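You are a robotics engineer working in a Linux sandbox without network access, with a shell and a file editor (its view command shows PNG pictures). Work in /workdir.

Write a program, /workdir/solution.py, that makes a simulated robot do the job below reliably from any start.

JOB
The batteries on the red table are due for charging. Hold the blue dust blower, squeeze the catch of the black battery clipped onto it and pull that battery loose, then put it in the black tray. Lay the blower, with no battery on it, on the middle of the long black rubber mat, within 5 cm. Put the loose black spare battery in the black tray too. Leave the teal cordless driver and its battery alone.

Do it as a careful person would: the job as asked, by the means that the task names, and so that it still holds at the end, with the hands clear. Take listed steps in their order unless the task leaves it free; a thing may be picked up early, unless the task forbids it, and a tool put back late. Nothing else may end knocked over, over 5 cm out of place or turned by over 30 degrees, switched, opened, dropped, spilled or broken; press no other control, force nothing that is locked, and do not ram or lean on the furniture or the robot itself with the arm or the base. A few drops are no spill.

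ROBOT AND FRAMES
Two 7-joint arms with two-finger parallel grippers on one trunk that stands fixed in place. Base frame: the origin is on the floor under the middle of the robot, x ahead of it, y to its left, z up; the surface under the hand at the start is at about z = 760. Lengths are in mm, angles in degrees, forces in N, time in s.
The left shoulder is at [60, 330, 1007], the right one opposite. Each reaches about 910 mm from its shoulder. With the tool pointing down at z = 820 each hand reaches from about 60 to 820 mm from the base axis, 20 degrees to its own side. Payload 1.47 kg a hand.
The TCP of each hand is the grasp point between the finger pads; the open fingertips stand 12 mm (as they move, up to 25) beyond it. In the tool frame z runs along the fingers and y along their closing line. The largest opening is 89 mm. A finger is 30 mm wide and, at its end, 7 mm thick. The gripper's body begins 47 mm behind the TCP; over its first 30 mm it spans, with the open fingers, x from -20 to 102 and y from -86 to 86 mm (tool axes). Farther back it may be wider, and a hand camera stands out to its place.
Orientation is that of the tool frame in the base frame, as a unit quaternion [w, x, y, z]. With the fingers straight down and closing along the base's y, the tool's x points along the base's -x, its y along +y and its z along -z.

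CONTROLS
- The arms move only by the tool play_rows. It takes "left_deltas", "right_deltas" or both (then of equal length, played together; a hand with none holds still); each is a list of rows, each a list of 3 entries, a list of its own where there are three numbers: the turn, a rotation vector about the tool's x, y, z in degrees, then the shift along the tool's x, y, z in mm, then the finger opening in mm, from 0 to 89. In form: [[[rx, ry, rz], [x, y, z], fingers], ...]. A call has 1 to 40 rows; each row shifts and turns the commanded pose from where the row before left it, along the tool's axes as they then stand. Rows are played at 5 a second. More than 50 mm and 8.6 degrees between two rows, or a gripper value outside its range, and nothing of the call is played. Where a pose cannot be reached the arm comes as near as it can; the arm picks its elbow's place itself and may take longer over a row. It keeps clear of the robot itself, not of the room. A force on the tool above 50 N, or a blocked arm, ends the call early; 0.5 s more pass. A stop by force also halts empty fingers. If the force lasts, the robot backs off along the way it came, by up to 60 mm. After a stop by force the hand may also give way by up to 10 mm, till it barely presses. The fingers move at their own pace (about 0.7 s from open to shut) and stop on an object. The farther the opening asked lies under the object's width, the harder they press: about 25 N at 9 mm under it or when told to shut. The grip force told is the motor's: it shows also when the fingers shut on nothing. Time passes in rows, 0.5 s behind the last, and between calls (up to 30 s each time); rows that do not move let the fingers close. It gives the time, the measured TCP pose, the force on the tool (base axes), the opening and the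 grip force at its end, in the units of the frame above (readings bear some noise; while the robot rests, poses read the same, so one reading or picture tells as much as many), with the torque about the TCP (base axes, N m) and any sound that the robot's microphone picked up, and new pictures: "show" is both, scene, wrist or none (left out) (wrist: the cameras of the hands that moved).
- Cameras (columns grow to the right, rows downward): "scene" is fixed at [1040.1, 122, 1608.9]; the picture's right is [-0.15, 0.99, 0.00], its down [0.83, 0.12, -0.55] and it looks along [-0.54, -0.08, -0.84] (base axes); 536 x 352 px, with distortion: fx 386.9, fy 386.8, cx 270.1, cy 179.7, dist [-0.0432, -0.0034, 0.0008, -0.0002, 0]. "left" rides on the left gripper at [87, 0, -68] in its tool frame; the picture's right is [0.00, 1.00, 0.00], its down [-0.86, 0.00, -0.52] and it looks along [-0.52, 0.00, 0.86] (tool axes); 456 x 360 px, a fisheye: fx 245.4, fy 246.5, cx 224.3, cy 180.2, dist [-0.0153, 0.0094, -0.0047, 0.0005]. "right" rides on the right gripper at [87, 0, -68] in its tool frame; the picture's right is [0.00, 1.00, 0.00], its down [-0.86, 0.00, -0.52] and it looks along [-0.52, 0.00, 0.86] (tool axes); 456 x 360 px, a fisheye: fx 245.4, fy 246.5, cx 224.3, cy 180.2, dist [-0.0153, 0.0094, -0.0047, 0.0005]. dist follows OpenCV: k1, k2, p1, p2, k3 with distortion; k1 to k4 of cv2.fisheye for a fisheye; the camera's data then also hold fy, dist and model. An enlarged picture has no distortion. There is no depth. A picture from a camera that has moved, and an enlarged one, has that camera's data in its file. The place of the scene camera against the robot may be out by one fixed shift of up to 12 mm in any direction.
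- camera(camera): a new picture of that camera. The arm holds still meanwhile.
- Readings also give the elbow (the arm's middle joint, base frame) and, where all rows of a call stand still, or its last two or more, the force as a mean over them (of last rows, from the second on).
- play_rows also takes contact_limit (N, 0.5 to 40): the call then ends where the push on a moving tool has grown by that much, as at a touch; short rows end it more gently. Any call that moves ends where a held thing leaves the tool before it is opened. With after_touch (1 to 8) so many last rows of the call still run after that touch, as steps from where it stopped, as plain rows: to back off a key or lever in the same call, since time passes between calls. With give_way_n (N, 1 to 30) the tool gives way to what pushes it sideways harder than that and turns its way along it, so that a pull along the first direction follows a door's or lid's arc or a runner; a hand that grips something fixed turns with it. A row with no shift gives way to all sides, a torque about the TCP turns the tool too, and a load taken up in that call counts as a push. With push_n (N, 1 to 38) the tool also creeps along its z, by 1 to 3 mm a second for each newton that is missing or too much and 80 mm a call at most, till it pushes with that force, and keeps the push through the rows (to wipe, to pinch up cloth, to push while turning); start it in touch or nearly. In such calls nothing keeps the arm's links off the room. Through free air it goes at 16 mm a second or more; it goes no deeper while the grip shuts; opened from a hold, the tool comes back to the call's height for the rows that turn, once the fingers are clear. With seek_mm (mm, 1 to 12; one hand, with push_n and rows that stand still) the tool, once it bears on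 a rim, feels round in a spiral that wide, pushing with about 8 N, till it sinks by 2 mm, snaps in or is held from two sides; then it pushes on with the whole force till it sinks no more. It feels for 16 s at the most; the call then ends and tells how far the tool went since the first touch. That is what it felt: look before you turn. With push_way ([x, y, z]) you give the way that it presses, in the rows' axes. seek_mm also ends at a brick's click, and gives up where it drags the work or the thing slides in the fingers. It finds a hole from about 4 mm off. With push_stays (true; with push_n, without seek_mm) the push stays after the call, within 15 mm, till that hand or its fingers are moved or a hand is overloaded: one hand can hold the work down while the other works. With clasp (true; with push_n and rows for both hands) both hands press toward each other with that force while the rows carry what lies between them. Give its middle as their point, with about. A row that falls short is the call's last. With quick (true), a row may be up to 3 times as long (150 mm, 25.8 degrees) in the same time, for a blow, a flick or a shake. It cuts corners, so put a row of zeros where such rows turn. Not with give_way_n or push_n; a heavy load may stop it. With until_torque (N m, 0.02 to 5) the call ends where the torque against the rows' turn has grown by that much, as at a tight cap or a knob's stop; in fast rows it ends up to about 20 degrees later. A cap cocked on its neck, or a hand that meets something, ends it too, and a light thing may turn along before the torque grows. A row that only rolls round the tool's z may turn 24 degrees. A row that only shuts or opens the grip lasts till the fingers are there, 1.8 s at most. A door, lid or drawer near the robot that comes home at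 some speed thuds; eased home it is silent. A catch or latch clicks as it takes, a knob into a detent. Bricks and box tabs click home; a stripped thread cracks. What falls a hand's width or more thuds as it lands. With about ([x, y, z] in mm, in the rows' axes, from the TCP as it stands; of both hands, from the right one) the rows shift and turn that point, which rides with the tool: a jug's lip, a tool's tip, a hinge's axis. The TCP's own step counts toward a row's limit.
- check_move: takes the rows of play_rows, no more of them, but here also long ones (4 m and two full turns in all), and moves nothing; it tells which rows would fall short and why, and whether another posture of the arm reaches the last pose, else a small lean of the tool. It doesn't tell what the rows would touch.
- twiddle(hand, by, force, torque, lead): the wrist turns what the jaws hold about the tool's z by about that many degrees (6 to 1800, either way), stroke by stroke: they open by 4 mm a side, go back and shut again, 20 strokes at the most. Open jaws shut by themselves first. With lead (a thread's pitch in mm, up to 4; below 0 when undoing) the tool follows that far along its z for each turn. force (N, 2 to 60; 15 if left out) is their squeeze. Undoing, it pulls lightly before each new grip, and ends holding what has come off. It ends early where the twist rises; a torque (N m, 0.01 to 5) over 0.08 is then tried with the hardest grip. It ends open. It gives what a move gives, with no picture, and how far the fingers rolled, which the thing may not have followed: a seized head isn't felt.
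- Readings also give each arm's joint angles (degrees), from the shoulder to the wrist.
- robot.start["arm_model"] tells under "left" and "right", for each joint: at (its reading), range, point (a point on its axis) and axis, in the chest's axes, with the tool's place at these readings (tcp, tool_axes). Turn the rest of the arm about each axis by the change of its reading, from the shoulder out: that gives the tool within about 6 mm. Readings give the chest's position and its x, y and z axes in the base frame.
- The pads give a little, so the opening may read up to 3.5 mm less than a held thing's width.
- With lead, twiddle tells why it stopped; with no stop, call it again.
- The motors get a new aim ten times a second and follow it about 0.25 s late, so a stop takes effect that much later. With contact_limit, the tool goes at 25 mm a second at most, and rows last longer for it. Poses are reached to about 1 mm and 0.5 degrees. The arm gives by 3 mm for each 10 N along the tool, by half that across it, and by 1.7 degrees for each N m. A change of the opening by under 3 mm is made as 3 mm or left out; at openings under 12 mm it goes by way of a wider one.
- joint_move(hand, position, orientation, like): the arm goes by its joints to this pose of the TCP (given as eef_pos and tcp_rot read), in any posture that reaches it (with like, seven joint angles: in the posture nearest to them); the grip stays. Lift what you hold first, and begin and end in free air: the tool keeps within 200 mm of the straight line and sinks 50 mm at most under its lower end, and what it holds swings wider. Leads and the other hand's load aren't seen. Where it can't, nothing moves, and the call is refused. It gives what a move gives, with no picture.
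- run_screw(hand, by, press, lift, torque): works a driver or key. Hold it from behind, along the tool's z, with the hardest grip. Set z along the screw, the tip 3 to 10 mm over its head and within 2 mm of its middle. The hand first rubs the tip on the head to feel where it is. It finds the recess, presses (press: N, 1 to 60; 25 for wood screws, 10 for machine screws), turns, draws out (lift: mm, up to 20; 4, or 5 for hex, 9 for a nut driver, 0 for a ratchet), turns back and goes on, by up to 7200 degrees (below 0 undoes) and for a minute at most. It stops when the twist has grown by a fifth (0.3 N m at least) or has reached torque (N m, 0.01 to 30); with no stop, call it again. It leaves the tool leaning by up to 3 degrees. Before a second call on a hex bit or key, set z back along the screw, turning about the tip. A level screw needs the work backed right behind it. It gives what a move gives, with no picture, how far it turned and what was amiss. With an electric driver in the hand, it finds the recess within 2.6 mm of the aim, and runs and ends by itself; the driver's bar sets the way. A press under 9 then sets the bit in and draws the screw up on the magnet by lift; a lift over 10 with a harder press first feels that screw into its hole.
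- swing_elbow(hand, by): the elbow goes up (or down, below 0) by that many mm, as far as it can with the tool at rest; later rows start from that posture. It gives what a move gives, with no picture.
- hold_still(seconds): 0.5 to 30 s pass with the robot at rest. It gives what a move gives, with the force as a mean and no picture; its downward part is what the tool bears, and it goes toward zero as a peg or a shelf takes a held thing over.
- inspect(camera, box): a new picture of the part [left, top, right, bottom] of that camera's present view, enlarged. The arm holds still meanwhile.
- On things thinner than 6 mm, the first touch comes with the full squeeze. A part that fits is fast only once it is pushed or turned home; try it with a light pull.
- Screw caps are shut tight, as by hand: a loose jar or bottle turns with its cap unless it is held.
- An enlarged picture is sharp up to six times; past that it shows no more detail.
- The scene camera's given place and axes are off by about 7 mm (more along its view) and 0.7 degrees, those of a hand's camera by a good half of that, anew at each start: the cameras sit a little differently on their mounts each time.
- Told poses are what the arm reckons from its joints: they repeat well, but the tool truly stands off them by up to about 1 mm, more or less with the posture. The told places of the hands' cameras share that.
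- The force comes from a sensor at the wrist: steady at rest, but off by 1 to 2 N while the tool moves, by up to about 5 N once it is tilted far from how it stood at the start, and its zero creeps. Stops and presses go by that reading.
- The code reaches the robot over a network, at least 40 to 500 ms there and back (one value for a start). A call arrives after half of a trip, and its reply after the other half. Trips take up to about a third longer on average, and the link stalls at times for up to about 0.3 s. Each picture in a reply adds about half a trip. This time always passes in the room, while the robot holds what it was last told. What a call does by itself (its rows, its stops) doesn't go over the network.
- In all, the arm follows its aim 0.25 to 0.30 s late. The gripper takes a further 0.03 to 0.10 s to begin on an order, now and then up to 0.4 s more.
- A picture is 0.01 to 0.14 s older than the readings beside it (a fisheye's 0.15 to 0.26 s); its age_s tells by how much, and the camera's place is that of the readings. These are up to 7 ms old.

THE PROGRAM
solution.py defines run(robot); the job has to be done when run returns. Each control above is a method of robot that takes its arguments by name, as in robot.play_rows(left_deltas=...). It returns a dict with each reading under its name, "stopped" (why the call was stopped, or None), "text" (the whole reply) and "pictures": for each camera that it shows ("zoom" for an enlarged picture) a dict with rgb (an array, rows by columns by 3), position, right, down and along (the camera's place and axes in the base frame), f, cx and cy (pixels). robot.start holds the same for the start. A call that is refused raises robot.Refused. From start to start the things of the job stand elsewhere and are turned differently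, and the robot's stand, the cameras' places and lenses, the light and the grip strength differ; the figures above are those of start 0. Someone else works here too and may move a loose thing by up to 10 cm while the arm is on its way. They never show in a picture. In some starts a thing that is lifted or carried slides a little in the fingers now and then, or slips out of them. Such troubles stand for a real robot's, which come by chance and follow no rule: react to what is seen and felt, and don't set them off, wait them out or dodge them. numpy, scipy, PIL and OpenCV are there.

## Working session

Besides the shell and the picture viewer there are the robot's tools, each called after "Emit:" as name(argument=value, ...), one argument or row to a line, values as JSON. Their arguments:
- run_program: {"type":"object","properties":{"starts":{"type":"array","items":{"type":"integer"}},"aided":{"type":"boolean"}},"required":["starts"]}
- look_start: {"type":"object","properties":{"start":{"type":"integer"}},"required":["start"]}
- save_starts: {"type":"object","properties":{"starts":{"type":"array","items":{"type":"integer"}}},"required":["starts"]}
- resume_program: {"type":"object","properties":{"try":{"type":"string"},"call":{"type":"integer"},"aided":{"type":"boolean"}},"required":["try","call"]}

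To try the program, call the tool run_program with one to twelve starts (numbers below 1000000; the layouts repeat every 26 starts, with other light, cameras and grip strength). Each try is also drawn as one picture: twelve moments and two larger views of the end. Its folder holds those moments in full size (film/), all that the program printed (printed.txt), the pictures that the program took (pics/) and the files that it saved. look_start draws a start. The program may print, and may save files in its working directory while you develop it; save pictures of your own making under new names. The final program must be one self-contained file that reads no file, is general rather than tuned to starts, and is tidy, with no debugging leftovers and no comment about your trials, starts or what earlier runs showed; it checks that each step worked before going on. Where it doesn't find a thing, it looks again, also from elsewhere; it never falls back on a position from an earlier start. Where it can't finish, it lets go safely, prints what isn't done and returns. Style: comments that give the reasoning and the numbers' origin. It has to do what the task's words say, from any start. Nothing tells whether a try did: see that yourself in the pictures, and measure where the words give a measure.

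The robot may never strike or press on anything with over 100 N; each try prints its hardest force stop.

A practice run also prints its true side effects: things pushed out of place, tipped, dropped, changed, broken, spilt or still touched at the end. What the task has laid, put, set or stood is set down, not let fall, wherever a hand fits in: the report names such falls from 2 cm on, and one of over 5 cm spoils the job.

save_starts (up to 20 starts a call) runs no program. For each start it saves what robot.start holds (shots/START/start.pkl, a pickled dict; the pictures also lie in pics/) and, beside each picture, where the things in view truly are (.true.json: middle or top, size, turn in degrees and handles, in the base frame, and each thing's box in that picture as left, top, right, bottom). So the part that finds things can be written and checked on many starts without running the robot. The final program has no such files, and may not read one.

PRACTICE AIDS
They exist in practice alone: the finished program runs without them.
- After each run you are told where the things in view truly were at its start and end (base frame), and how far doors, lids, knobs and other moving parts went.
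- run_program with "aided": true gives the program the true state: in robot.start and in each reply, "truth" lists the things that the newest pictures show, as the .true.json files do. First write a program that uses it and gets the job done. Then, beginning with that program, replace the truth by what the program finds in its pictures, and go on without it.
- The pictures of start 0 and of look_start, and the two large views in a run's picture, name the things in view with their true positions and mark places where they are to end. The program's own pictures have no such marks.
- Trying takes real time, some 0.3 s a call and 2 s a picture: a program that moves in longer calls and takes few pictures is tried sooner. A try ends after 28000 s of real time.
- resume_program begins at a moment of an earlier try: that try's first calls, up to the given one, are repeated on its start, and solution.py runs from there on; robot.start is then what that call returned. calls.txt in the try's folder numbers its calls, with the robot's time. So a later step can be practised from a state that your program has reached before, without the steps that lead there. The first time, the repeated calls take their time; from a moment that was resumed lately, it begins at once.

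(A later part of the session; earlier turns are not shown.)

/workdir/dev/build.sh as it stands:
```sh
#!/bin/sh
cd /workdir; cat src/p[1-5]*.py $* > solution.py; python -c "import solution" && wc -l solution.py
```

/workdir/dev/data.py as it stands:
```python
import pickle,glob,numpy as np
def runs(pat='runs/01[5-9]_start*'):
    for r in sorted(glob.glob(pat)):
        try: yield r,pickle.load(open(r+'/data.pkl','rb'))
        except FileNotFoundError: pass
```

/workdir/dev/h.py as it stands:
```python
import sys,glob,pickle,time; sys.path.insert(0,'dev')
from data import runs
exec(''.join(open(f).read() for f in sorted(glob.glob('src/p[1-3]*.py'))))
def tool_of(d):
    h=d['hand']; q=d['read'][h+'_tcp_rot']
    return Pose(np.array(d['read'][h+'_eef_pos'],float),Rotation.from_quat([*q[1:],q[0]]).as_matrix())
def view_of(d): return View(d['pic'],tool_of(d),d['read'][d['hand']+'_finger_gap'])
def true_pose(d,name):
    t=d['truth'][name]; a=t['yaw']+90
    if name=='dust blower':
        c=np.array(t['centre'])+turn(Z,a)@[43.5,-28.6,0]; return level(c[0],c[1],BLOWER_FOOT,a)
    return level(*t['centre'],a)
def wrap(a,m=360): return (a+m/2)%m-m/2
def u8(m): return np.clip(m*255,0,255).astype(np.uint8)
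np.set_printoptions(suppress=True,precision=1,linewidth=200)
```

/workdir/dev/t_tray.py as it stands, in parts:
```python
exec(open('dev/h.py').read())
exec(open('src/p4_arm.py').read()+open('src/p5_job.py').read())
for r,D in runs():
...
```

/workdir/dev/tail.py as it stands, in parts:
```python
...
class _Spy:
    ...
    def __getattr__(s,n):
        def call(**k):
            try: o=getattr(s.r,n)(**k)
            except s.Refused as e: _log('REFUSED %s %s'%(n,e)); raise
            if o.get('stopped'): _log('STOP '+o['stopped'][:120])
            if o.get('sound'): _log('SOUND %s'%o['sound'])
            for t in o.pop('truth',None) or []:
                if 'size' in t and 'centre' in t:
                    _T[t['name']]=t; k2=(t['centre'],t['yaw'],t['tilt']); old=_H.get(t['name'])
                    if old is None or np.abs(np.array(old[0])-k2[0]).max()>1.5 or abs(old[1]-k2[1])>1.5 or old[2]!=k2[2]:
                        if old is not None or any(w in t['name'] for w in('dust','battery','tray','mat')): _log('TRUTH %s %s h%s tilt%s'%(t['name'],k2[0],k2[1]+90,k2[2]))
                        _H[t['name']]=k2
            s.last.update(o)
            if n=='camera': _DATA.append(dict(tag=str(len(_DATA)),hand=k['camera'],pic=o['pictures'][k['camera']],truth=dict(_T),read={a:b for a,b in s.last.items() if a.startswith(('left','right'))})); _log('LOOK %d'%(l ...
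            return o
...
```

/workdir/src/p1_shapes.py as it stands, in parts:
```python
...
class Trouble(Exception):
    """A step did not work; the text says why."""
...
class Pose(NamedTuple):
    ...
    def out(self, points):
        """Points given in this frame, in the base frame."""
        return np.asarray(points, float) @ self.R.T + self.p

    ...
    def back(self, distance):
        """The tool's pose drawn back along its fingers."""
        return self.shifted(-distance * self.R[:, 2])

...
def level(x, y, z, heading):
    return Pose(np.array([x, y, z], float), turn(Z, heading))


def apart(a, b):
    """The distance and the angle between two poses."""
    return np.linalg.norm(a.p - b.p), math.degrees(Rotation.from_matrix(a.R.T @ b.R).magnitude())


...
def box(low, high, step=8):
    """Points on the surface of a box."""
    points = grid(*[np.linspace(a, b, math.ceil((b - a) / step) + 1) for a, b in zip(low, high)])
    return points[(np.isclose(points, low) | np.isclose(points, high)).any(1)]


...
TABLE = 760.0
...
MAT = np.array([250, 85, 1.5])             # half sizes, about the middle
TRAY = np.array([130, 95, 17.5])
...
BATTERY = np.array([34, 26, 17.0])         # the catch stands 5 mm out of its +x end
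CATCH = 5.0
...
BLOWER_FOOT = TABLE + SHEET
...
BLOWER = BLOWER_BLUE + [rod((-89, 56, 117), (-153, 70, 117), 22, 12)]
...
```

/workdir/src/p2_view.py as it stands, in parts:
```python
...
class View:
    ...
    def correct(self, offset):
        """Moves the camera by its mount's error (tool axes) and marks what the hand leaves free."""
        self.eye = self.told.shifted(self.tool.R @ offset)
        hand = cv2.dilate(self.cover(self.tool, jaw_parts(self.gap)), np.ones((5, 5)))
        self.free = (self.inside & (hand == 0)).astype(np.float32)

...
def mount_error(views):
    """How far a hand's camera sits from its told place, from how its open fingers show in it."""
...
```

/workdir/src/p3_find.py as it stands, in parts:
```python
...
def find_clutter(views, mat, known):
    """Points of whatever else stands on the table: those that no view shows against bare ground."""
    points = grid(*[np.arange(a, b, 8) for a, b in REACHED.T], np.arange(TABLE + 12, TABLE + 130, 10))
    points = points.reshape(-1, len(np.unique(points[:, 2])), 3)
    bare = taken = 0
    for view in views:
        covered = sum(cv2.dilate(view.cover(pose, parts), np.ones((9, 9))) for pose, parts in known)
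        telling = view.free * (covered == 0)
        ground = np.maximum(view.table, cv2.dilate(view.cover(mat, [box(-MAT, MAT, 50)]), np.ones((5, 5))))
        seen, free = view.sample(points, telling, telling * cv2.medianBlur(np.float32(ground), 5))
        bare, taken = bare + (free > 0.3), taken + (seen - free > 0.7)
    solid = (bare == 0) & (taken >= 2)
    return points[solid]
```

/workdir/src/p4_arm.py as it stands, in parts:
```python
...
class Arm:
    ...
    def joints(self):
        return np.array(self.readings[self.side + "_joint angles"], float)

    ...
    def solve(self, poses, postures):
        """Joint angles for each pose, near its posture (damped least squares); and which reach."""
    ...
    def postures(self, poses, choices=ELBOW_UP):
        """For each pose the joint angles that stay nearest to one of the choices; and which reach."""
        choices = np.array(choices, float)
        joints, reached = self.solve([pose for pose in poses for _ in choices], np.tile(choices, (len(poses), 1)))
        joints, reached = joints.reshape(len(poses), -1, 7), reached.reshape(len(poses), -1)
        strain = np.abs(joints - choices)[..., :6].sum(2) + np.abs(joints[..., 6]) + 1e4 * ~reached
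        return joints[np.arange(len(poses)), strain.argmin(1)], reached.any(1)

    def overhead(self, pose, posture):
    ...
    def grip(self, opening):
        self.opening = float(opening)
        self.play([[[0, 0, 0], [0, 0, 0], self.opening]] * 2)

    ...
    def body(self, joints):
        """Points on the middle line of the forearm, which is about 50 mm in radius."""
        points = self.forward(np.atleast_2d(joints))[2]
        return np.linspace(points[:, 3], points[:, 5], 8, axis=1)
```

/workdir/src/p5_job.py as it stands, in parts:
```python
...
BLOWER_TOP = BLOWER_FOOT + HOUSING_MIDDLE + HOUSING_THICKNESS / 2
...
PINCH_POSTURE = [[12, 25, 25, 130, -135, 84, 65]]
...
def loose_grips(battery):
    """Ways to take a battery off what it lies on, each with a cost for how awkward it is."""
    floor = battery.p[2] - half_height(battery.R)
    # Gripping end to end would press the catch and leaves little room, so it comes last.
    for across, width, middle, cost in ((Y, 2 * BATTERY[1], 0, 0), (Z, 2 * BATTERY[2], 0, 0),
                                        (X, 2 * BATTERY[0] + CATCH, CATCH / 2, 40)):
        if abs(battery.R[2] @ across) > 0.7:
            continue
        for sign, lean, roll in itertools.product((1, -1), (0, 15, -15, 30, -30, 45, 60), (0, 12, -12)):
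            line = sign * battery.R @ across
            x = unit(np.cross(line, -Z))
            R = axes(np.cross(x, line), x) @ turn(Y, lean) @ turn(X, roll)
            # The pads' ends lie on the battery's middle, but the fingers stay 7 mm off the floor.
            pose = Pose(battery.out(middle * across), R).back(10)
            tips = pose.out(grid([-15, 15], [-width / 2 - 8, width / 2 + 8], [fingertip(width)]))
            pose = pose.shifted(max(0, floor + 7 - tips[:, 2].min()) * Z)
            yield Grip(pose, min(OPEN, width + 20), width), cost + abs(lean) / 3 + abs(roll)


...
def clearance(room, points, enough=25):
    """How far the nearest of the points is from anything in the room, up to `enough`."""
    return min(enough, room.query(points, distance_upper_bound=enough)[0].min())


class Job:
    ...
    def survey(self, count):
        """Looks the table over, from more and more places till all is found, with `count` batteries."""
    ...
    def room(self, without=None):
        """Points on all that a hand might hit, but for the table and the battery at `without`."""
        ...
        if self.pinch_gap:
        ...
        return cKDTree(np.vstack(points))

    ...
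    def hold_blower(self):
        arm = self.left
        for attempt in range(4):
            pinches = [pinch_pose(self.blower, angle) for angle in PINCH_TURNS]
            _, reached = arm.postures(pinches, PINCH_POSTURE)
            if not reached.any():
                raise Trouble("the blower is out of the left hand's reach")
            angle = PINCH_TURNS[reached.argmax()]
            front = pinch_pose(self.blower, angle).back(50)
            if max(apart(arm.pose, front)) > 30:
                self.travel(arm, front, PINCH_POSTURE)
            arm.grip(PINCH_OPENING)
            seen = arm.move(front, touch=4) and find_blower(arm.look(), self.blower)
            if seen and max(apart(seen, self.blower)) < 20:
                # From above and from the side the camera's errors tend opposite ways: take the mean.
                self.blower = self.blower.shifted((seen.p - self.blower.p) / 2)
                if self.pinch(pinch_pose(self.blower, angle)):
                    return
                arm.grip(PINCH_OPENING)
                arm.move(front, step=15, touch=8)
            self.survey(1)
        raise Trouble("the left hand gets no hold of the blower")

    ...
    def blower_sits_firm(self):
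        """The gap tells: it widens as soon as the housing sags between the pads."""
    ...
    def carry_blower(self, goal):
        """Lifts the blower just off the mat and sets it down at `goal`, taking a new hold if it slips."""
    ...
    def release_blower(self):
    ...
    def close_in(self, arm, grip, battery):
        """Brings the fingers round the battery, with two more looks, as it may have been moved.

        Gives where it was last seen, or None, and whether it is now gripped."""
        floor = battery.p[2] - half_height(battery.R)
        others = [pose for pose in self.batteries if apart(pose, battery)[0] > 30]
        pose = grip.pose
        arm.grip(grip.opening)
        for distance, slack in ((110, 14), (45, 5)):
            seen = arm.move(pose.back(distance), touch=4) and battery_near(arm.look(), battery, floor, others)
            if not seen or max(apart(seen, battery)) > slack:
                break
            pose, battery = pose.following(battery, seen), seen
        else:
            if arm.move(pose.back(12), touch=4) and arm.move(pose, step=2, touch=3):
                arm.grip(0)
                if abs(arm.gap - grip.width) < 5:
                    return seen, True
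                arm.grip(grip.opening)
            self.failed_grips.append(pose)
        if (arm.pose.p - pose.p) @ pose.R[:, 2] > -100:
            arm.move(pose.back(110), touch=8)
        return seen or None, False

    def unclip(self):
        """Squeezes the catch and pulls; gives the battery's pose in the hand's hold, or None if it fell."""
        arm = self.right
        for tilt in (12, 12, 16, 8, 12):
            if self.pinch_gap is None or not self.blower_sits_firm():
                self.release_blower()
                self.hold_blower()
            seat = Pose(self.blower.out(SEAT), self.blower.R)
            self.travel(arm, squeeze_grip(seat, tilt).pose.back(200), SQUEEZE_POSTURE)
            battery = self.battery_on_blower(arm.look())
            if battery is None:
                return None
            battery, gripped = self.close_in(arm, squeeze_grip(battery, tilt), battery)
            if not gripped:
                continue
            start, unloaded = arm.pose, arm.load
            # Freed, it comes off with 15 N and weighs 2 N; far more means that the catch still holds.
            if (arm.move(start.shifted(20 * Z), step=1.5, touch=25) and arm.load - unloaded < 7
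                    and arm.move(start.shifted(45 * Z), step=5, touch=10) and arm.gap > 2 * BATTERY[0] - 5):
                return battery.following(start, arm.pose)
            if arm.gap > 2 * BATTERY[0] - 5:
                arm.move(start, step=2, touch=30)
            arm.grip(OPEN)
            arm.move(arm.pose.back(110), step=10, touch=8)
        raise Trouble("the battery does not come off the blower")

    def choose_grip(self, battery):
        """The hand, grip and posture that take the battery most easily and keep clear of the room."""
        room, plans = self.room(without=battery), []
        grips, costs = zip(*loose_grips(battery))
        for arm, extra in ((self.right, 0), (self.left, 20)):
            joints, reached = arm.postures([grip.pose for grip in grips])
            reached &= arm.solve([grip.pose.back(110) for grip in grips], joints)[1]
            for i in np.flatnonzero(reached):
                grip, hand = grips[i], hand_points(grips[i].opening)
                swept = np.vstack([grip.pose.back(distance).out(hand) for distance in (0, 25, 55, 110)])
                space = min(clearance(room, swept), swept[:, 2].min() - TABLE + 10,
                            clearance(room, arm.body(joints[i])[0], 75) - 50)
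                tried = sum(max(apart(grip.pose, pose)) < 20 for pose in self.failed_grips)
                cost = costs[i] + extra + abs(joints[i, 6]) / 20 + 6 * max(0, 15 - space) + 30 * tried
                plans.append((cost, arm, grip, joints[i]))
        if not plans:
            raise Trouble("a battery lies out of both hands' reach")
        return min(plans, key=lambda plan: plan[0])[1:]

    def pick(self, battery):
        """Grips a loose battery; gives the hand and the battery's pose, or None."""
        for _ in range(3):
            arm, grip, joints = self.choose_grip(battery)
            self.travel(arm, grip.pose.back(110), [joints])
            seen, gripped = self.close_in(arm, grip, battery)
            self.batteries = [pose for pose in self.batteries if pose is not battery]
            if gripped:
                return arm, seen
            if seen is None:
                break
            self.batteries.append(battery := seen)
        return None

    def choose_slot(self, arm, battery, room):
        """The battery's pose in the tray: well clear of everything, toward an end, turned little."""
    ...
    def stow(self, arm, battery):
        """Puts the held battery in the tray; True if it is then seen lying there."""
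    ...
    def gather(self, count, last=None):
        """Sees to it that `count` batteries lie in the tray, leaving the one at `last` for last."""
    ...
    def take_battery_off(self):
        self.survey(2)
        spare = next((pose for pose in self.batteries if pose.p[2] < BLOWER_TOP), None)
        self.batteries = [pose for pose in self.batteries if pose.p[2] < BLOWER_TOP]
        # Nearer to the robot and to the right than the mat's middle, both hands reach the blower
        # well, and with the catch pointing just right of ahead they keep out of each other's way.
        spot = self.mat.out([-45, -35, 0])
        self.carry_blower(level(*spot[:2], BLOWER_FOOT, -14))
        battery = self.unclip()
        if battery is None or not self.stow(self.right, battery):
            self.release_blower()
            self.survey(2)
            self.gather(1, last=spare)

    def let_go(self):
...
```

```bash
cd /workdir; python - <<'E'
import re
s=open('dev/tail.py').read()
s=s.replace("if 'size' in t and 'centre' in t:","if 'size' in t and 'centre' in t and 'fan' not in t['name']:")
open('dev/tail.py','w').write(s)
E
cat > dev/t_clut.py <<'E'
exec(open('dev/h.py').read())
r,D=next(runs(sys.argv[1])); idx=eval(sys.argv[2])
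print([(d['tag'],d['hand']) for d in D])
V=[view_of(D[i]) for i in idx]
for v in V: v.correct(mount_error([v]))
d=D[idx[-1]]
mat=true_pose(d,'rubber bench mat'); tray=true_pose(d,'ticket tray'); bl=true_pose(d,'dust blower')
print(mat.heading,tray.heading)
BP=box(-BATTERY,BATTERY+[CATCH,0,0],6)
known=[(bl,BLOWER),(tray,[box(-TRAY,TRAY,50)])]+[(true_pose(d,n),[BP]) for n in('spare battery pack','blower battery pack')]
C=find_clutter(V,mat,known); print(len(C))
for n,t in d['truth'].items(): print(n,t['centre'],t['size'])
im=np.full((760,1100,3),255,np.uint8)
def px(p): return int(500-p[1]),int(980-p[0])
for p in C[np.argsort(C[:,2])]:
    h=(p[2]-TABLE)/130; cv2.rectangle(im,np.array(px(p))-3,np.array(px(p))+3,(int(255*(1-h)),0,int(255*h)),-1)
for pose,parts in known+[(mat,[box(-MAT,MAT,50)])]:
    for part in parts: cv2.polylines(im,[cv2.convexHull(np.int32([px(p) for p in pose.out(part)]))],True,(0,160,0),1)
row=np.hstack([cv2.resize(D[i]['pic']['rgb'][:,:,::-1],(366,289)) for i in idx[:3]]); M=np.zeros((760+289,1100,3),np.uint8); M[:760]=im; M[760:,:row.shape[1]]=row
cv2.imwrite('dev/m.png',M)
E
python dev/t_clut.py 'runs/018*' '[0,1,2]'
```

```text
[('0', 'left'), ('1', 'right'), ('2', 'right'), ('3', 'left'), ('4', 'right'), ('5', 'right'), ('6', 'right'), ('7', 'right'), ('8', 'left'), ('9', 'right'), ('10', 'right'), ('11', 'right'), ('12', 'right'), ('13', 'right'), ('14', 'right'), ('15', 'right'), ('16', 'left'), ('17', 'right'), ('18', 'right')]
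4.0 0.0
12664
dust blower [700.0, 264.0, 836.0] [184.0, 216.0, 147.0]
blower battery pack [750.0, 221.0, 926.0] [52.0, 68.0, 34.0]
rubber bench mat [585.0, 215.0, 761.0] [170.0, 500.0, 3.0]
spare battery pack [740.0, 25.0, 777.0] [52.0, 68.0, 34.0]
loose lamp door [450.0, -453.0, 770.0] [60.0, 170.0, 20.0]
axial fan [720.0, -201.0, 771.0] [80.0, 80.0, 22.0]
white lamp carton [450.0, -580.0, 788.0] [170.0, 110.0, 56.0]
main board [650.0, -390.0, 767.0] [150.0, 100.0, 15.0]
ticket tray [470.0, -120.0, 777.0] [190.0, 260.0, 35.0]
lamp blower [773.0, -104.0, 777.0] [110.0, 102.0, 34.0]
```

View /workdir/dev/m.png

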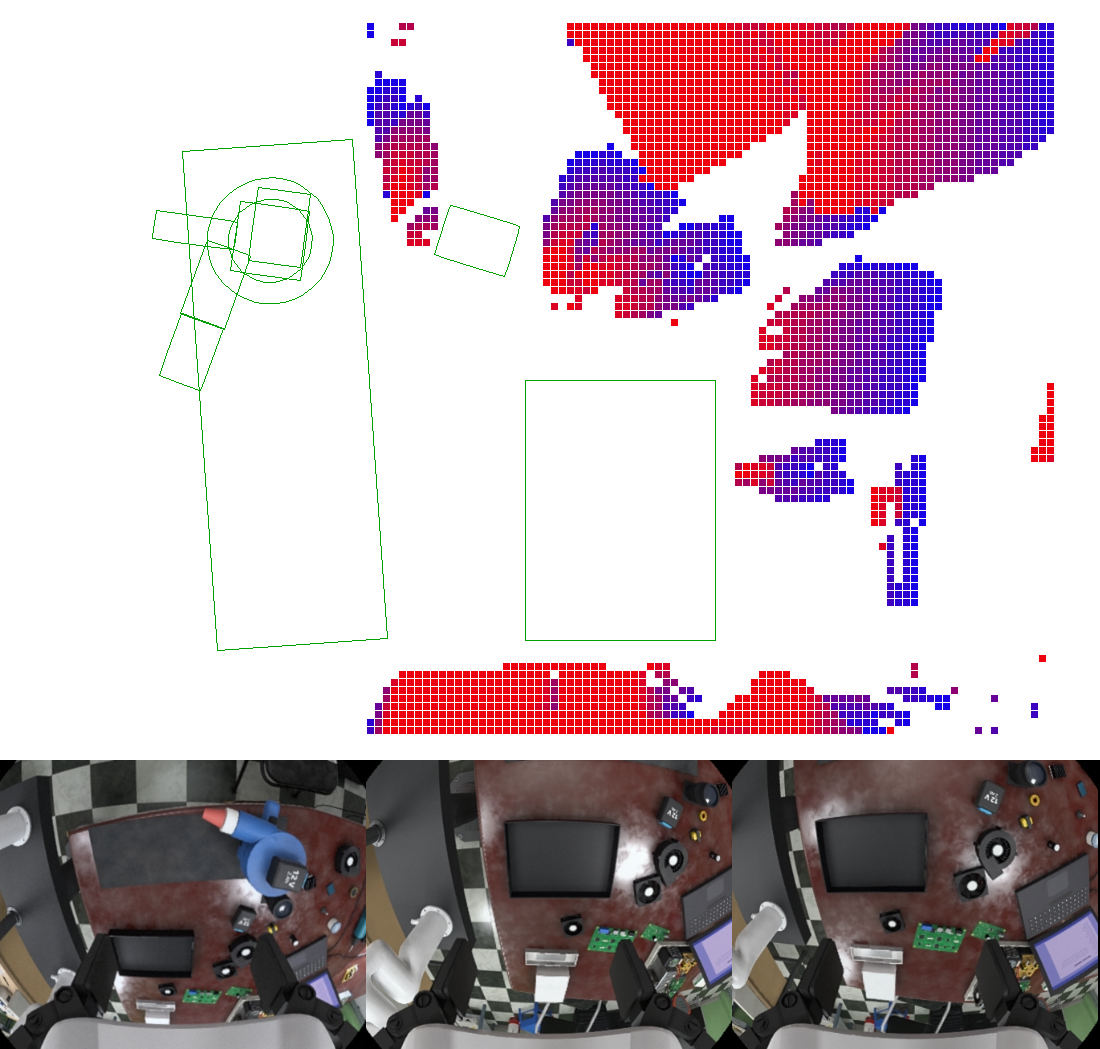

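```bash
cd /workdir; python - <<'E'
s=open('src/p3_find.py').read()
s=s.replace("""    solid = (bare == 0) & (taken >= 2)
    return points[solid]""","""    # Things stand on the table, so all that is over a bare place is bare as well.
    return points[(np.cumsum(bare, 1) == 0) & (taken >= 2)]""")
open('src/p3_find.py','w').write(s)
E
python dev/t_clut.py 'runs/018*' '[0,1,2]' | head -3
```

```text
[('0', 'left'), ('1', 'right'), ('2', 'right'), ('3', 'left'), ('4', 'right'), ('5', 'right'), ('6', 'right'), ('7', 'right'), ('8', 'left'), ('9', 'right'), ('10', 'right'), ('11', 'right'), ('12', 'right'), ('13', 'right'), ('14', 'right'), ('15', 'right'), ('16', 'left'), ('17', 'right'), ('18', 'right')]
4.0 0.0
5709
```

View /workdir/dev/m.png

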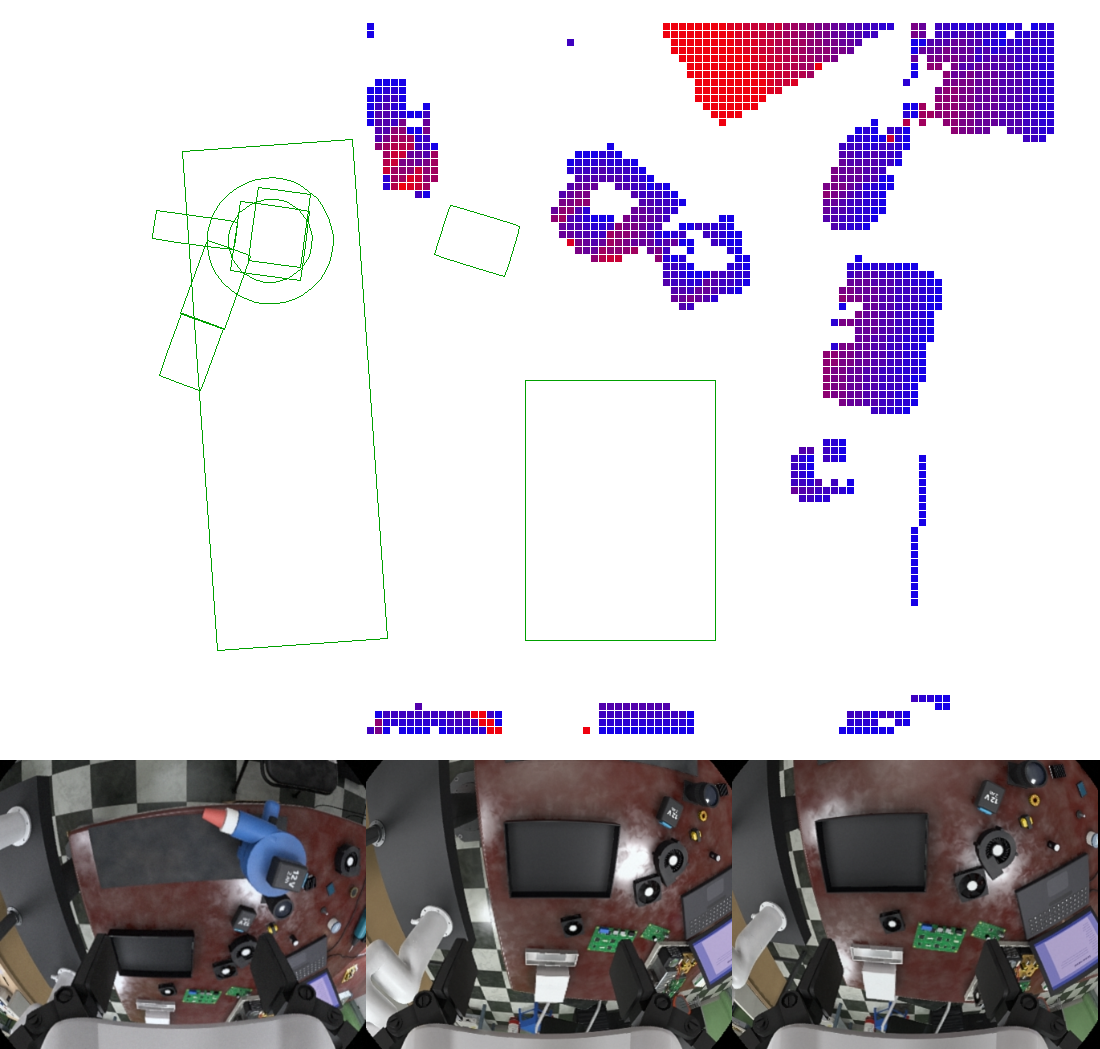

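```bash
cd /workdir; grep -v "axial fan" runs/018_start14/log.txt | cut -c1-200 | awk '/> unclip/,/^stow/' | head -50;  grep -v "axial fan" runs/018_start14/log.txt | cut -c1-220 | awk '/> gather/,/pick =/' | head -50
```

```text
> unclip()
  jump(right, <570.1 54.8 1112.0 h69.2 z[-0.05, 0.53, -0.85]>, [22.5, 22.4, 6.0, 72.1, 28.3, 74.5, -49.9]) = None | t70.7 <570.5 53.7 1112.7 h69.1 z[-0.06, 0.53, -0.85]> F[-0.9, -0.5, 0.0] gap88.7 q[1
  LOOK 4
  mount_error([., ., .]) = [0.5, 2.0, -0.9]
  find_batteries(909.0, [[480.0, 109.5], [608.0, 237.5]]) = [<554.5 163.9 926.0 h-14.2 z>]
  > close_in(right, Grip(<559.9 160.7 942.6 h69.0 z[-0.05, 0.53, -0.85]> w73), <554.5 163.9 926.0 h-14.2 z>)
    grip(right, 89.0) = None | t74.1 <570.1 54.5 1111.7 h69.1 z[-0.06, 0.53, -0.85]> F[-1.2, -0.7, 0.3] gap88.7 q[20, 22, 10, 72, 27, 74, -49]
    move(right, <565.6 102.5 1035.8 h69.0 z[-0.05, 0.53, -0.85]>, touch=4) = True | t78.6 <565.2 103.1 1036.1 h68.7 z[-0.05, 0.53, -0.85]> F[-0.5, -0.5, 0.4] gap88.7 q[26, 26, 8, 79, 28, 62, -50]
    LOOK 5
    battery_near(<554.5 163.9 926.0 h-14.2 z>, 909.0, [<739.0 22.5 778.5 h-106.5 z>]) = <555.5 163.6 926.0 h-14.2 z>
      TRUTH dust blower [510.0, 210.0, 836.0] h-14.0 tilt0
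    move(right, <563.2 136.5 980.7 h68.9 z[-0.05, 0.53, -0.85]>, touch=4) = True | t82.9 <563.6 136.9 980.9 h69.4 z[-0.06, 0.52, -0.85]> F[-0.8, -0.7, 0.3] gap88.7 q[29, 32, 9, 80, 28, 56, -50]
    LOOK 6
    battery_near(<555.5 163.6 926.0 h-14.2 z>, 909.0, [<739.0 22.5 778.5 h-106.5 z>]) = <555.7 164.1 926.0 h-14.7 z>
    move(right, <561.6 154.5 952.8 h68.4 z[-0.05, 0.53, -0.85]>, touch=4) = True | t86.0 <561.6 154.0 953.0 h68.4 z[-0.04, 0.53, -0.85]> F[-0.9, -0.4, 0.3] gap88.7 q[30, 34, 9, 81, 28, 50, -50]
    move(right, <561.0 160.8 942.6 h68.4 z[-0.05, 0.53, -0.85]>, step=2, touch=3) = True | t88.3 <560.9 160.3 942.0 h68.2 z[-0.05, 0.53, -0.85]> F[-0.7, -0.5, 0.1] gap88.7 q[31, 35, 10, 80, 28, 50, -5
    grip(right, 0) = None | t90.1 <558.5 160.9 943.7 h68.8 z[-0.06, 0.53, -0.84]> F[-7.8, -4.0, 4.5] gap72.8 q[30, 35, 10, 80, 28, 50, -50]
  close_in = [<555.7 164.1 926.0 h-14.7 z>, True]
    TRUTH blower battery pack [559.0, 163.0, 944.0] h-15.0 tilt0
  move(right, <558.5 160.9 963.7 h68.8 z[-0.06, 0.53, -0.84]>, step=1.5, touch=25) = True | t93.8 <561.5 160.5 961.7 h68.3 z[-0.05, 0.53, -0.84]> F[-0.7, -0.2, -1.9] gap72.8 q[30, 35, 10, 78, 28, 52, 
    TRUTH blower battery pack [555.0, 163.0, 971.0] h-14.0 tilt1
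  move(right, <558.5 160.9 988.7 h68.8 z[-0.06, 0.53, -0.84]>, step=5, touch=10) = True | t96.0 <558.4 160.6 989.1 h68.8 z[-0.06, 0.53, -0.84]> F[-1.0, -0.5, -1.9] gap72.8 q[30, 33, 10, 76, 27, 56, -4
unclip = <555.6 163.8 971.4 h-14.7 z> cpu1.0
> stow(right, <555.6 163.8 971.4 h-14.7 z>)
  choose_slot(right, <555.6 163.8 971.4 h-14.7 z>) = <424.4 -120.3 780.0 h-14.7 z>
  > carry_battery(right, <555.6 163.8 971.4 h-14.7 z>, <424.4 -120.3 780.0 h-14.7 z>)
      TRUTH blower battery pack [555.0, 163.0, 971.0] h-14.0 tilt0
    move(right, <558.4 160.6 989.1 h68.8 z[-0.06, 0.53, -0.84]>, step=5, touch=8) = True | t97.6 <558.4 160.7 988.3 h68.8 z[-0.06, 0.53, -0.84]> F[-0.9, -0.7, -1.8] gap72.8 q[30, 33, 10, 76, 27, 56, -
      TRUTH blower battery pack [423.0, -121.0, 825.0] h-14.0 tilt1
    move(right, <549.7 141.7 961.8 h68.8 z[-0.06, 0.53, -0.84]>, <540.9 122.7 961.8 h68.8 z[-0.06, 0.53, -0.84]>, <532.2 103.8 961.8 h68.8 z[-0.06, 0.53, -0.84]>, <523.4 84.8 961.8 h68.8 z[-0.06, 0.53
  carry_battery = True
    STOP stopped in row 24 (right hand): the force on the tool changed by as much as was asked; the commanded pose now lies on th
    TRUTH blower battery pack [425.0, -122.0, 780.0] h-14.0 tilt0
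  move(right, <427.2 -123.5 789.7 h68.7 z[-0.06, 0.53, -0.84]>, step=2, touch=3) = False | t120.8 <427.7 -124.5 797.8 h68.8 z[-0.06, 0.53, -0.84]> F[-0.1, -0.7, -0.4] gap72.8 q[9, 9, 10, 141, 57, 37, 
    TRUTH blower battery pack [422.0, -122.0, 780.0] h-14.0 tilt0
  grip(right, 89.0) = None | t122.5 <427.8 -124.5 797.7 h68.8 z[-0.06, 0.53, -0.84]> F[-0.7, -0.6, -0.1] gap88.7 q[9, 9, 10, 141, 57, 37, -103]
  move(right, <427.8 -124.5 857.7 h68.8 z[-0.06, 0.53, -0.84]>, step=10, touch=8) = True | t125.9 <428.1 -124.9 857.6 h68.6 z[-0.05, 0.53, -0.84]> F[-0.7, -0.2, 0.3] gap88.7 q[8, -1, 9, 141, 49, 44, -
  move(right, <428.1 -124.9 1090.0 h68.6 z[-0.05, 0.53, -0.84]>) = True | t128.0 <427.3 -125.4 1089.6 h68.7 z[-0.06, 0.53, -0.85]> F[-0.6, -0.3, -0.1] gap88.7 q[6, -18, 5, 121, 35, 76, -69]
  LOOK 7
  mount_error([., ., ., .]) = [-0.2, 2.2, -1.6]
  find_rectangle([130.0, 95.0, 17.5], [[<586.5 211.4 761.5 h3.9 z>, [array(110, 3)]]]) = <468.1 -119.8 777.5 h-0.1 z>
  battery_near(<424.4 -120.3 780.0 h-14.7 z>, 761.5, [<739.0 22.5 778.5 h-106.5 z>]) = <421.5 -121.0 778.5 h-14.1 z>
  in_tray(<421.5 -121.0 778.5 h-14.1 z>) = True
stow = True
> gather(2)
  in_tray(<738.6 22.7 778.5 h-105.6 z>) = False
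  in_tray(<421.9 -121.7 778.5 h-16.8 z>) = True
  > pick(<738.6 22.7 778.5 h-105.6 z>)
    choose_grip(<738.6 22.7 778.5 h-105.6 z>) = [right, Grip(<729.2 20.6 794.7 h-15.6 z[0.87, -0.03, -0.49]> w73), [74.2, 78.3, -54.8, 88.7, 36.4, -6.0, 43.1]]
    jump(right, <633.3 23.6 1090.0 h-15.6 z[0.87, -0.03, -0.49]>, [106.0, 50.6, -85.3, 107.0, 29.8, 16.5, 32.4]) = None | t176.8 <632.9 23.7 1089.7 h-16.1 z[0.87, -0.02, -0.49]> F[0.8, 0.8, -0.2] gap88.7 q[106, 50, -85, 
    > close_in(right, Grip(<729.2 20.6 794.7 h-15.6 z[0.87, -0.03, -0.49]> w73), <738.6 22.7 778.5 h-105.6 z>)
      grip(right, 89.0) = None | t178.1 <633.0 23.8 1089.6 h-15.9 z[0.87, -0.03, -0.49]> F[0.9, 0.7, 0.0] gap88.7 q[106, 50, -85, 107, 29, 16, 33]
      move(right, <633.3 23.6 848.5 h-15.6 z[0.87, -0.03, -0.49]>, touch=4) = True | t188.8 <633.5 22.3 848.8 h-15.2 z[0.87, -0.03, -0.49]> F[0.6, 0.8, 0.2] gap88.7 q[93, 66, -59, 112, 37, -8, 42]
      LOOK 11
      battery_near(<738.6 22.7 778.5 h-105.6 z>, 761.5, [<421.9 -121.7 778.5 h-16.8 z>]) = <738.4 24.5 778.5 h-106.0 z>
      move(right, <689.8 23.9 816.7 h-16.0 z[0.87, -0.03, -0.49]>, touch=4) = True | t193.3 <689.2 24.1 816.6 h-16.1 z[0.87, -0.04, -0.49]> F[1.0, 1.1, 0.2] gap88.7 q[82, 73, -56, 99, 36, -7, 44]
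      LOOK 12
      battery_near(<738.4 24.5 778.5 h-106.0 z>, 761.5, [<421.9 -121.7 778.5 h-16.8 z>]) = <739.0 23.9 778.5 h-107.5 z>
      move(right, <719.1 22.8 800.6 h-17.5 z[0.87, -0.06, -0.49]>, touch=4) = True | t196.6 <719.4 23.5 801.2 h-16.9 z[0.87, -0.05, -0.49]> F[1.0, 0.7, 0.2] gap88.7 q[77, 78, -57, 91, 36, -4, 46]
      move(right, <729.5 22.1 794.7 h-17.5 z[0.87, -0.06, -0.49]>, step=2, touch=3) = True | t199.0 <729.2 21.4 794.8 h-17.5 z[0.87, -0.06, -0.49]> F[1.2, 0.5, 0.2] gap88.7 q[76, 80, -58, 88, 36, -3, 47]
        TRUTH spare battery pack [741.0, 22.0, 777.0] h253.0 tilt0
      grip(right, 0) = None | t200.7 <729.1 21.9 795.0 h-17.8 z[0.87, -0.06, -0.49]> F[1.1, 2.2, 2.4] gap78.1 q[76, 80, -58, 88, 36, -3, 47]
      grip(right, 89.0) = None | t202.2 <729.1 21.8 794.0 h-17.8 z[0.87, -0.06, -0.49]> F[1.0, 0.8, 0.2] gap88.7 q[76, 80, -58, 88, 36, -3, 47]
      move(right, <633.7 28.2 848.5 h-17.5 z[0.87, -0.06, -0.49]>, touch=8) = True | t207.6 <634.0 28.4 848.9 h-17.8 z[0.87, -0.06, -0.49]> F[1.0, 0.9, 0.4] gap88.7 q[95, 69, -62, 110, 38, -4, 45]
    close_in = [<739.0 23.9 778.5 h-107.5 z>, False]
    choose_grip(<739.0 23.9 778.5 h-107.5 z>) = [right, Grip(<736.2 22.1 800.3 h72.5 z[0.27, 0.18, -0.94]> w52), [20.9, 58.5, 10.4, 62.7, -9.5, 40.5, -39.8]]
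    move(right, <634.0 28.4 1090.0 h-17.8 z[0.87, -0.06, -0.49]>) = True | t210.2 <634.0 29.2 1090.0 h-17.8 z[0.87, -0.06, -0.49]> F[1.2, 0.7, 0.1] gap88.7 q[105, 52, -86, 105, 28, 19, 36]
    jump(right, <688.3 -6.7 1090.0 h72.5 z[0.27, 0.18, -0.94]>, [19.6, 36.1, 13.0, 53.3, -6.5, 72.2, -41.2]) = None | t213.5 <687.7 -7.1 1089.9 h72.5 z[0.27, 0.18, -0.95]> F[0.3, 0.0, 0.2] gap88.7 q[20, 36, 13, 53, -7, 7
    > close_in(right, Grip(<736.2 22.1 800.3 h72.5 z[0.27, 0.18, -0.94]> w52), <739.0 23.9 778.5 h-107.5 z>)
      grip(right, 72.0) = None | t215.1 <687.7 -6.8 1089.9 h72.5 z[0.27, 0.18, -0.95]> F[0.4, 0.0, -0.1] gap72.0 q[20, 36, 13, 53, -7, 72, -41]
      move(right, <706.0 2.4 904.2 h72.5 z[0.27, 0.18, -0.94]>, touch=4) = True | t223.4 <705.7 2.5 904.2 h72.5 z[0.27, 0.18, -0.95]> F[0.4, 0.0, 0.4] gap72.0 q[18, 42, 12, 74, -8, 46, -40]
      LOOK 13
      battery_near(<739.0 23.9 778.5 h-107.5 z>, 761.5, [<421.9 -121.7 778.5 h-16.8 z>]) = <740.6 22.1 778.5 h-107.0 z>
      move(right, <725.6 12.2 842.8 h73.0 z[0.27, 0.18, -0.94]>, touch=4) = True | t227.8 <725.5 13.1 843.6 h72.9 z[0.27, 0.19, -0.94]> F[0.2, 0.0, 0.1] gap72.0 q[19, 51, 12, 69, -9, 42, -41]
      LOOK 14
      battery_near(<740.6 22.1 778.5 h-107.0 z>, 761.5, [<421.9 -121.7 778.5 h-16.8 z>]) = <740.5 22.2 778.5 h-107.0 z>
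      move(right, <734.5 18.2 811.6 h73.0 z[0.27, 0.18, -0.94]>, touch=4) = True | t230.8 <734.5 18.2 810.9 h73.0 z[0.27, 0.18, -0.95]> F[0.3, 0.2, 0.0] gap72.0 q[20, 57, 11, 64, -10, 41, -40]
      move(right, <737.8 20.4 800.3 h73.0 z[0.27, 0.18, -0.94]>, step=2, touch=3) = True | t232.9 <737.7 20.5 800.7 h73.0 z[0.27, 0.18, -0.95]> F[0.3, 0.1, 0.2] gap72.0 q[21, 59, 11, 62, -10, 41, -40]
      grip(right, 0) = None | t234.7 <738.0 20.3 800.9 h73.0 z[0.28, 0.19, -0.94]> F[0.8, 0.4, 0.2] gap55.3 q[20, 58, 11, 63, -10, 40, -41]
    close_in = [<740.5 22.2 778.5 h-107.0 z>, True]
  pick = [right, <740.5 22.2 778.5 h-107.0 z>] cpu1.2
```

```bash
cd /workdir; python - <<'E'
def sub(f,a,b):
    s=open(f).read(); assert s.count(a)==1,(f,a,s.count(a)); open(f,'w').write(s.replace(a,b))
J='src/p5_job.py'; A='src/p4_arm.py'
sub(J,"(X, 2 * BATTERY[0] + CATCH, CATCH / 2, 40)):","(X, 2 * BATTERY[0] + CATCH, CATCH / 2, 80)):")
sub(J,"if abs(arm.gap - grip.width) < 5:","if -4 < arm.gap - grip.width < 7:       # wider if aslant, or on an unpressed catch")
sub(J,"if self.pinch_gap is None or not self.blower_sits_firm():","if not self.blower_sits_firm():")
sub(A,"""        strain = np.abs(joints - choices)[..., :6].sum(2) + np.abs(joints[..., 6]) + 1e4 * ~reached
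        return joints[np.arange(len(poses)), strain.argmin(1)], reached.any(1)
""","""        strain = np.where(reached, np.abs(joints - choices)[..., :6].sum(2) + np.abs(joints[..., 6]), np.inf)
        return joints[np.arange(len(poses)), strain.argmin(1)], strain.min(1)
""")
sub(A,'''"""For each pose the joint angles that stay nearest to one of the choices; and which reach."""''',
 '''"""For each pose the joint angles nearest to one of the choices, and how far off (inf: no reach)."""''')
sub(J,"""            _, reached = arm.postures(pinches, PINCH_POSTURE)
""","""            reached = np.isfinite(arm.postures(pinches, PINCH_POSTURE)[1])
""")
sub(J,"""            joints, reached = arm.postures([grip.pose for grip in grips])
            reached &= arm.solve([grip.pose.back(110) for grip in grips], joints)[1]
""","""            joints, strain = arm.postures([grip.pose for grip in grips])
            reached = np.isfinite(strain) & arm.solve([grip.pose.back(110) for grip in grips], joints)[1]
""")
sub(J,"""                space = min(clearance(room, swept), swept[:, 2].min() - TABLE + 10,
                            clearance(room, arm.body(joints[i])[0], 75) - 50)
                tried = sum(max(apart(grip.pose, pose)) < 20 for pose in self.failed_grips)
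                cost = costs[i] + extra + abs(joints[i, 6]) / 20 + 6 * max(0, 15 - space) + 30 * tried
                plans.append((cost, arm, grip, joints[i]))
""","""                gaps = np.append(room.query(swept, distance_upper_bound=15)[0],
                                 [swept[:, 2].min() - TABLE + 10, clearance(room, arm.body(joints[i]), 75) - 50])
                crowding = 6 * max(0, 15 - gaps.min()) + np.count_nonzero(gaps < 6) / 2
                tried = sum(max(apart(grip.pose, pose)) < 20 for pose in self.failed_grips)
                plans.append((costs[i] + extra + strain[i] / 12 + crowding + 30 * tried, arm, grip, joints[i]))
""")
sub(J,"""        battery = self.unclip()
        if battery is None or not self.stow(self.right, battery):
            self.release_blower()
            self.survey(2)
            self.gather(1, last=spare)
""","""        for _ in range(3):
            self.carry_blower(level(*spot[:2], BLOWER_FOOT, -14))
            battery = self.unclip()
            if battery is not None and self.stow(self.right, battery):
                return
            # It has slipped out of the fingers: either back onto the blower or onto the table.
            self.release_blower()
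            self.survey(2)
            if all(pose.p[2] < BLOWER_TOP for pose in self.batteries):
                return self.gather(1, last=spare)
            self.batteries = [pose for pose in self.batteries if pose.p[2] < BLOWER_TOP]
        raise Trouble("the battery stays on the blower")
""")
sub(J,"""        self.carry_blower(level(*spot[:2], BLOWER_FOOT, -14))
        for _""","""        for _""")
E
cat > dev/summ.py <<'E'
import sys,glob,re
for r in sorted(glob.glob(sys.argv[1])):
    try: L=open(r+'/log.txt').read().split('\n')
    except FileNotFoundError: continue
    print('==',r, 'surveys',sum('> survey' in l for l in L),'holds',sum('> hold_blower' in l for l in L),'closeins',sum('> close_in' in l for l in L),'stops',sum('STOP' in l for l in L))
    for l in L:
        s=l.strip()
        if s.startswith(('choose_grip','choose_slot','REFUSED','SOUND','Trace')) or re.search(r'= (False|None)( cpu\S*)?$',s) and s.startswith(('stow','pinch','carry_battery','unclip','pick','battery_near','find_')) or (s.startswith('close_in') and 'False' in s) or ('STOP' in s and 'as much as was asked' not in s):
            print('  ',re.sub(r'^(choose_\w+)\(.*?>\) =',r'\1',s)[:170])
E
dev/build.sh dev/tail.py
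```

```text
1200 solution.py
```

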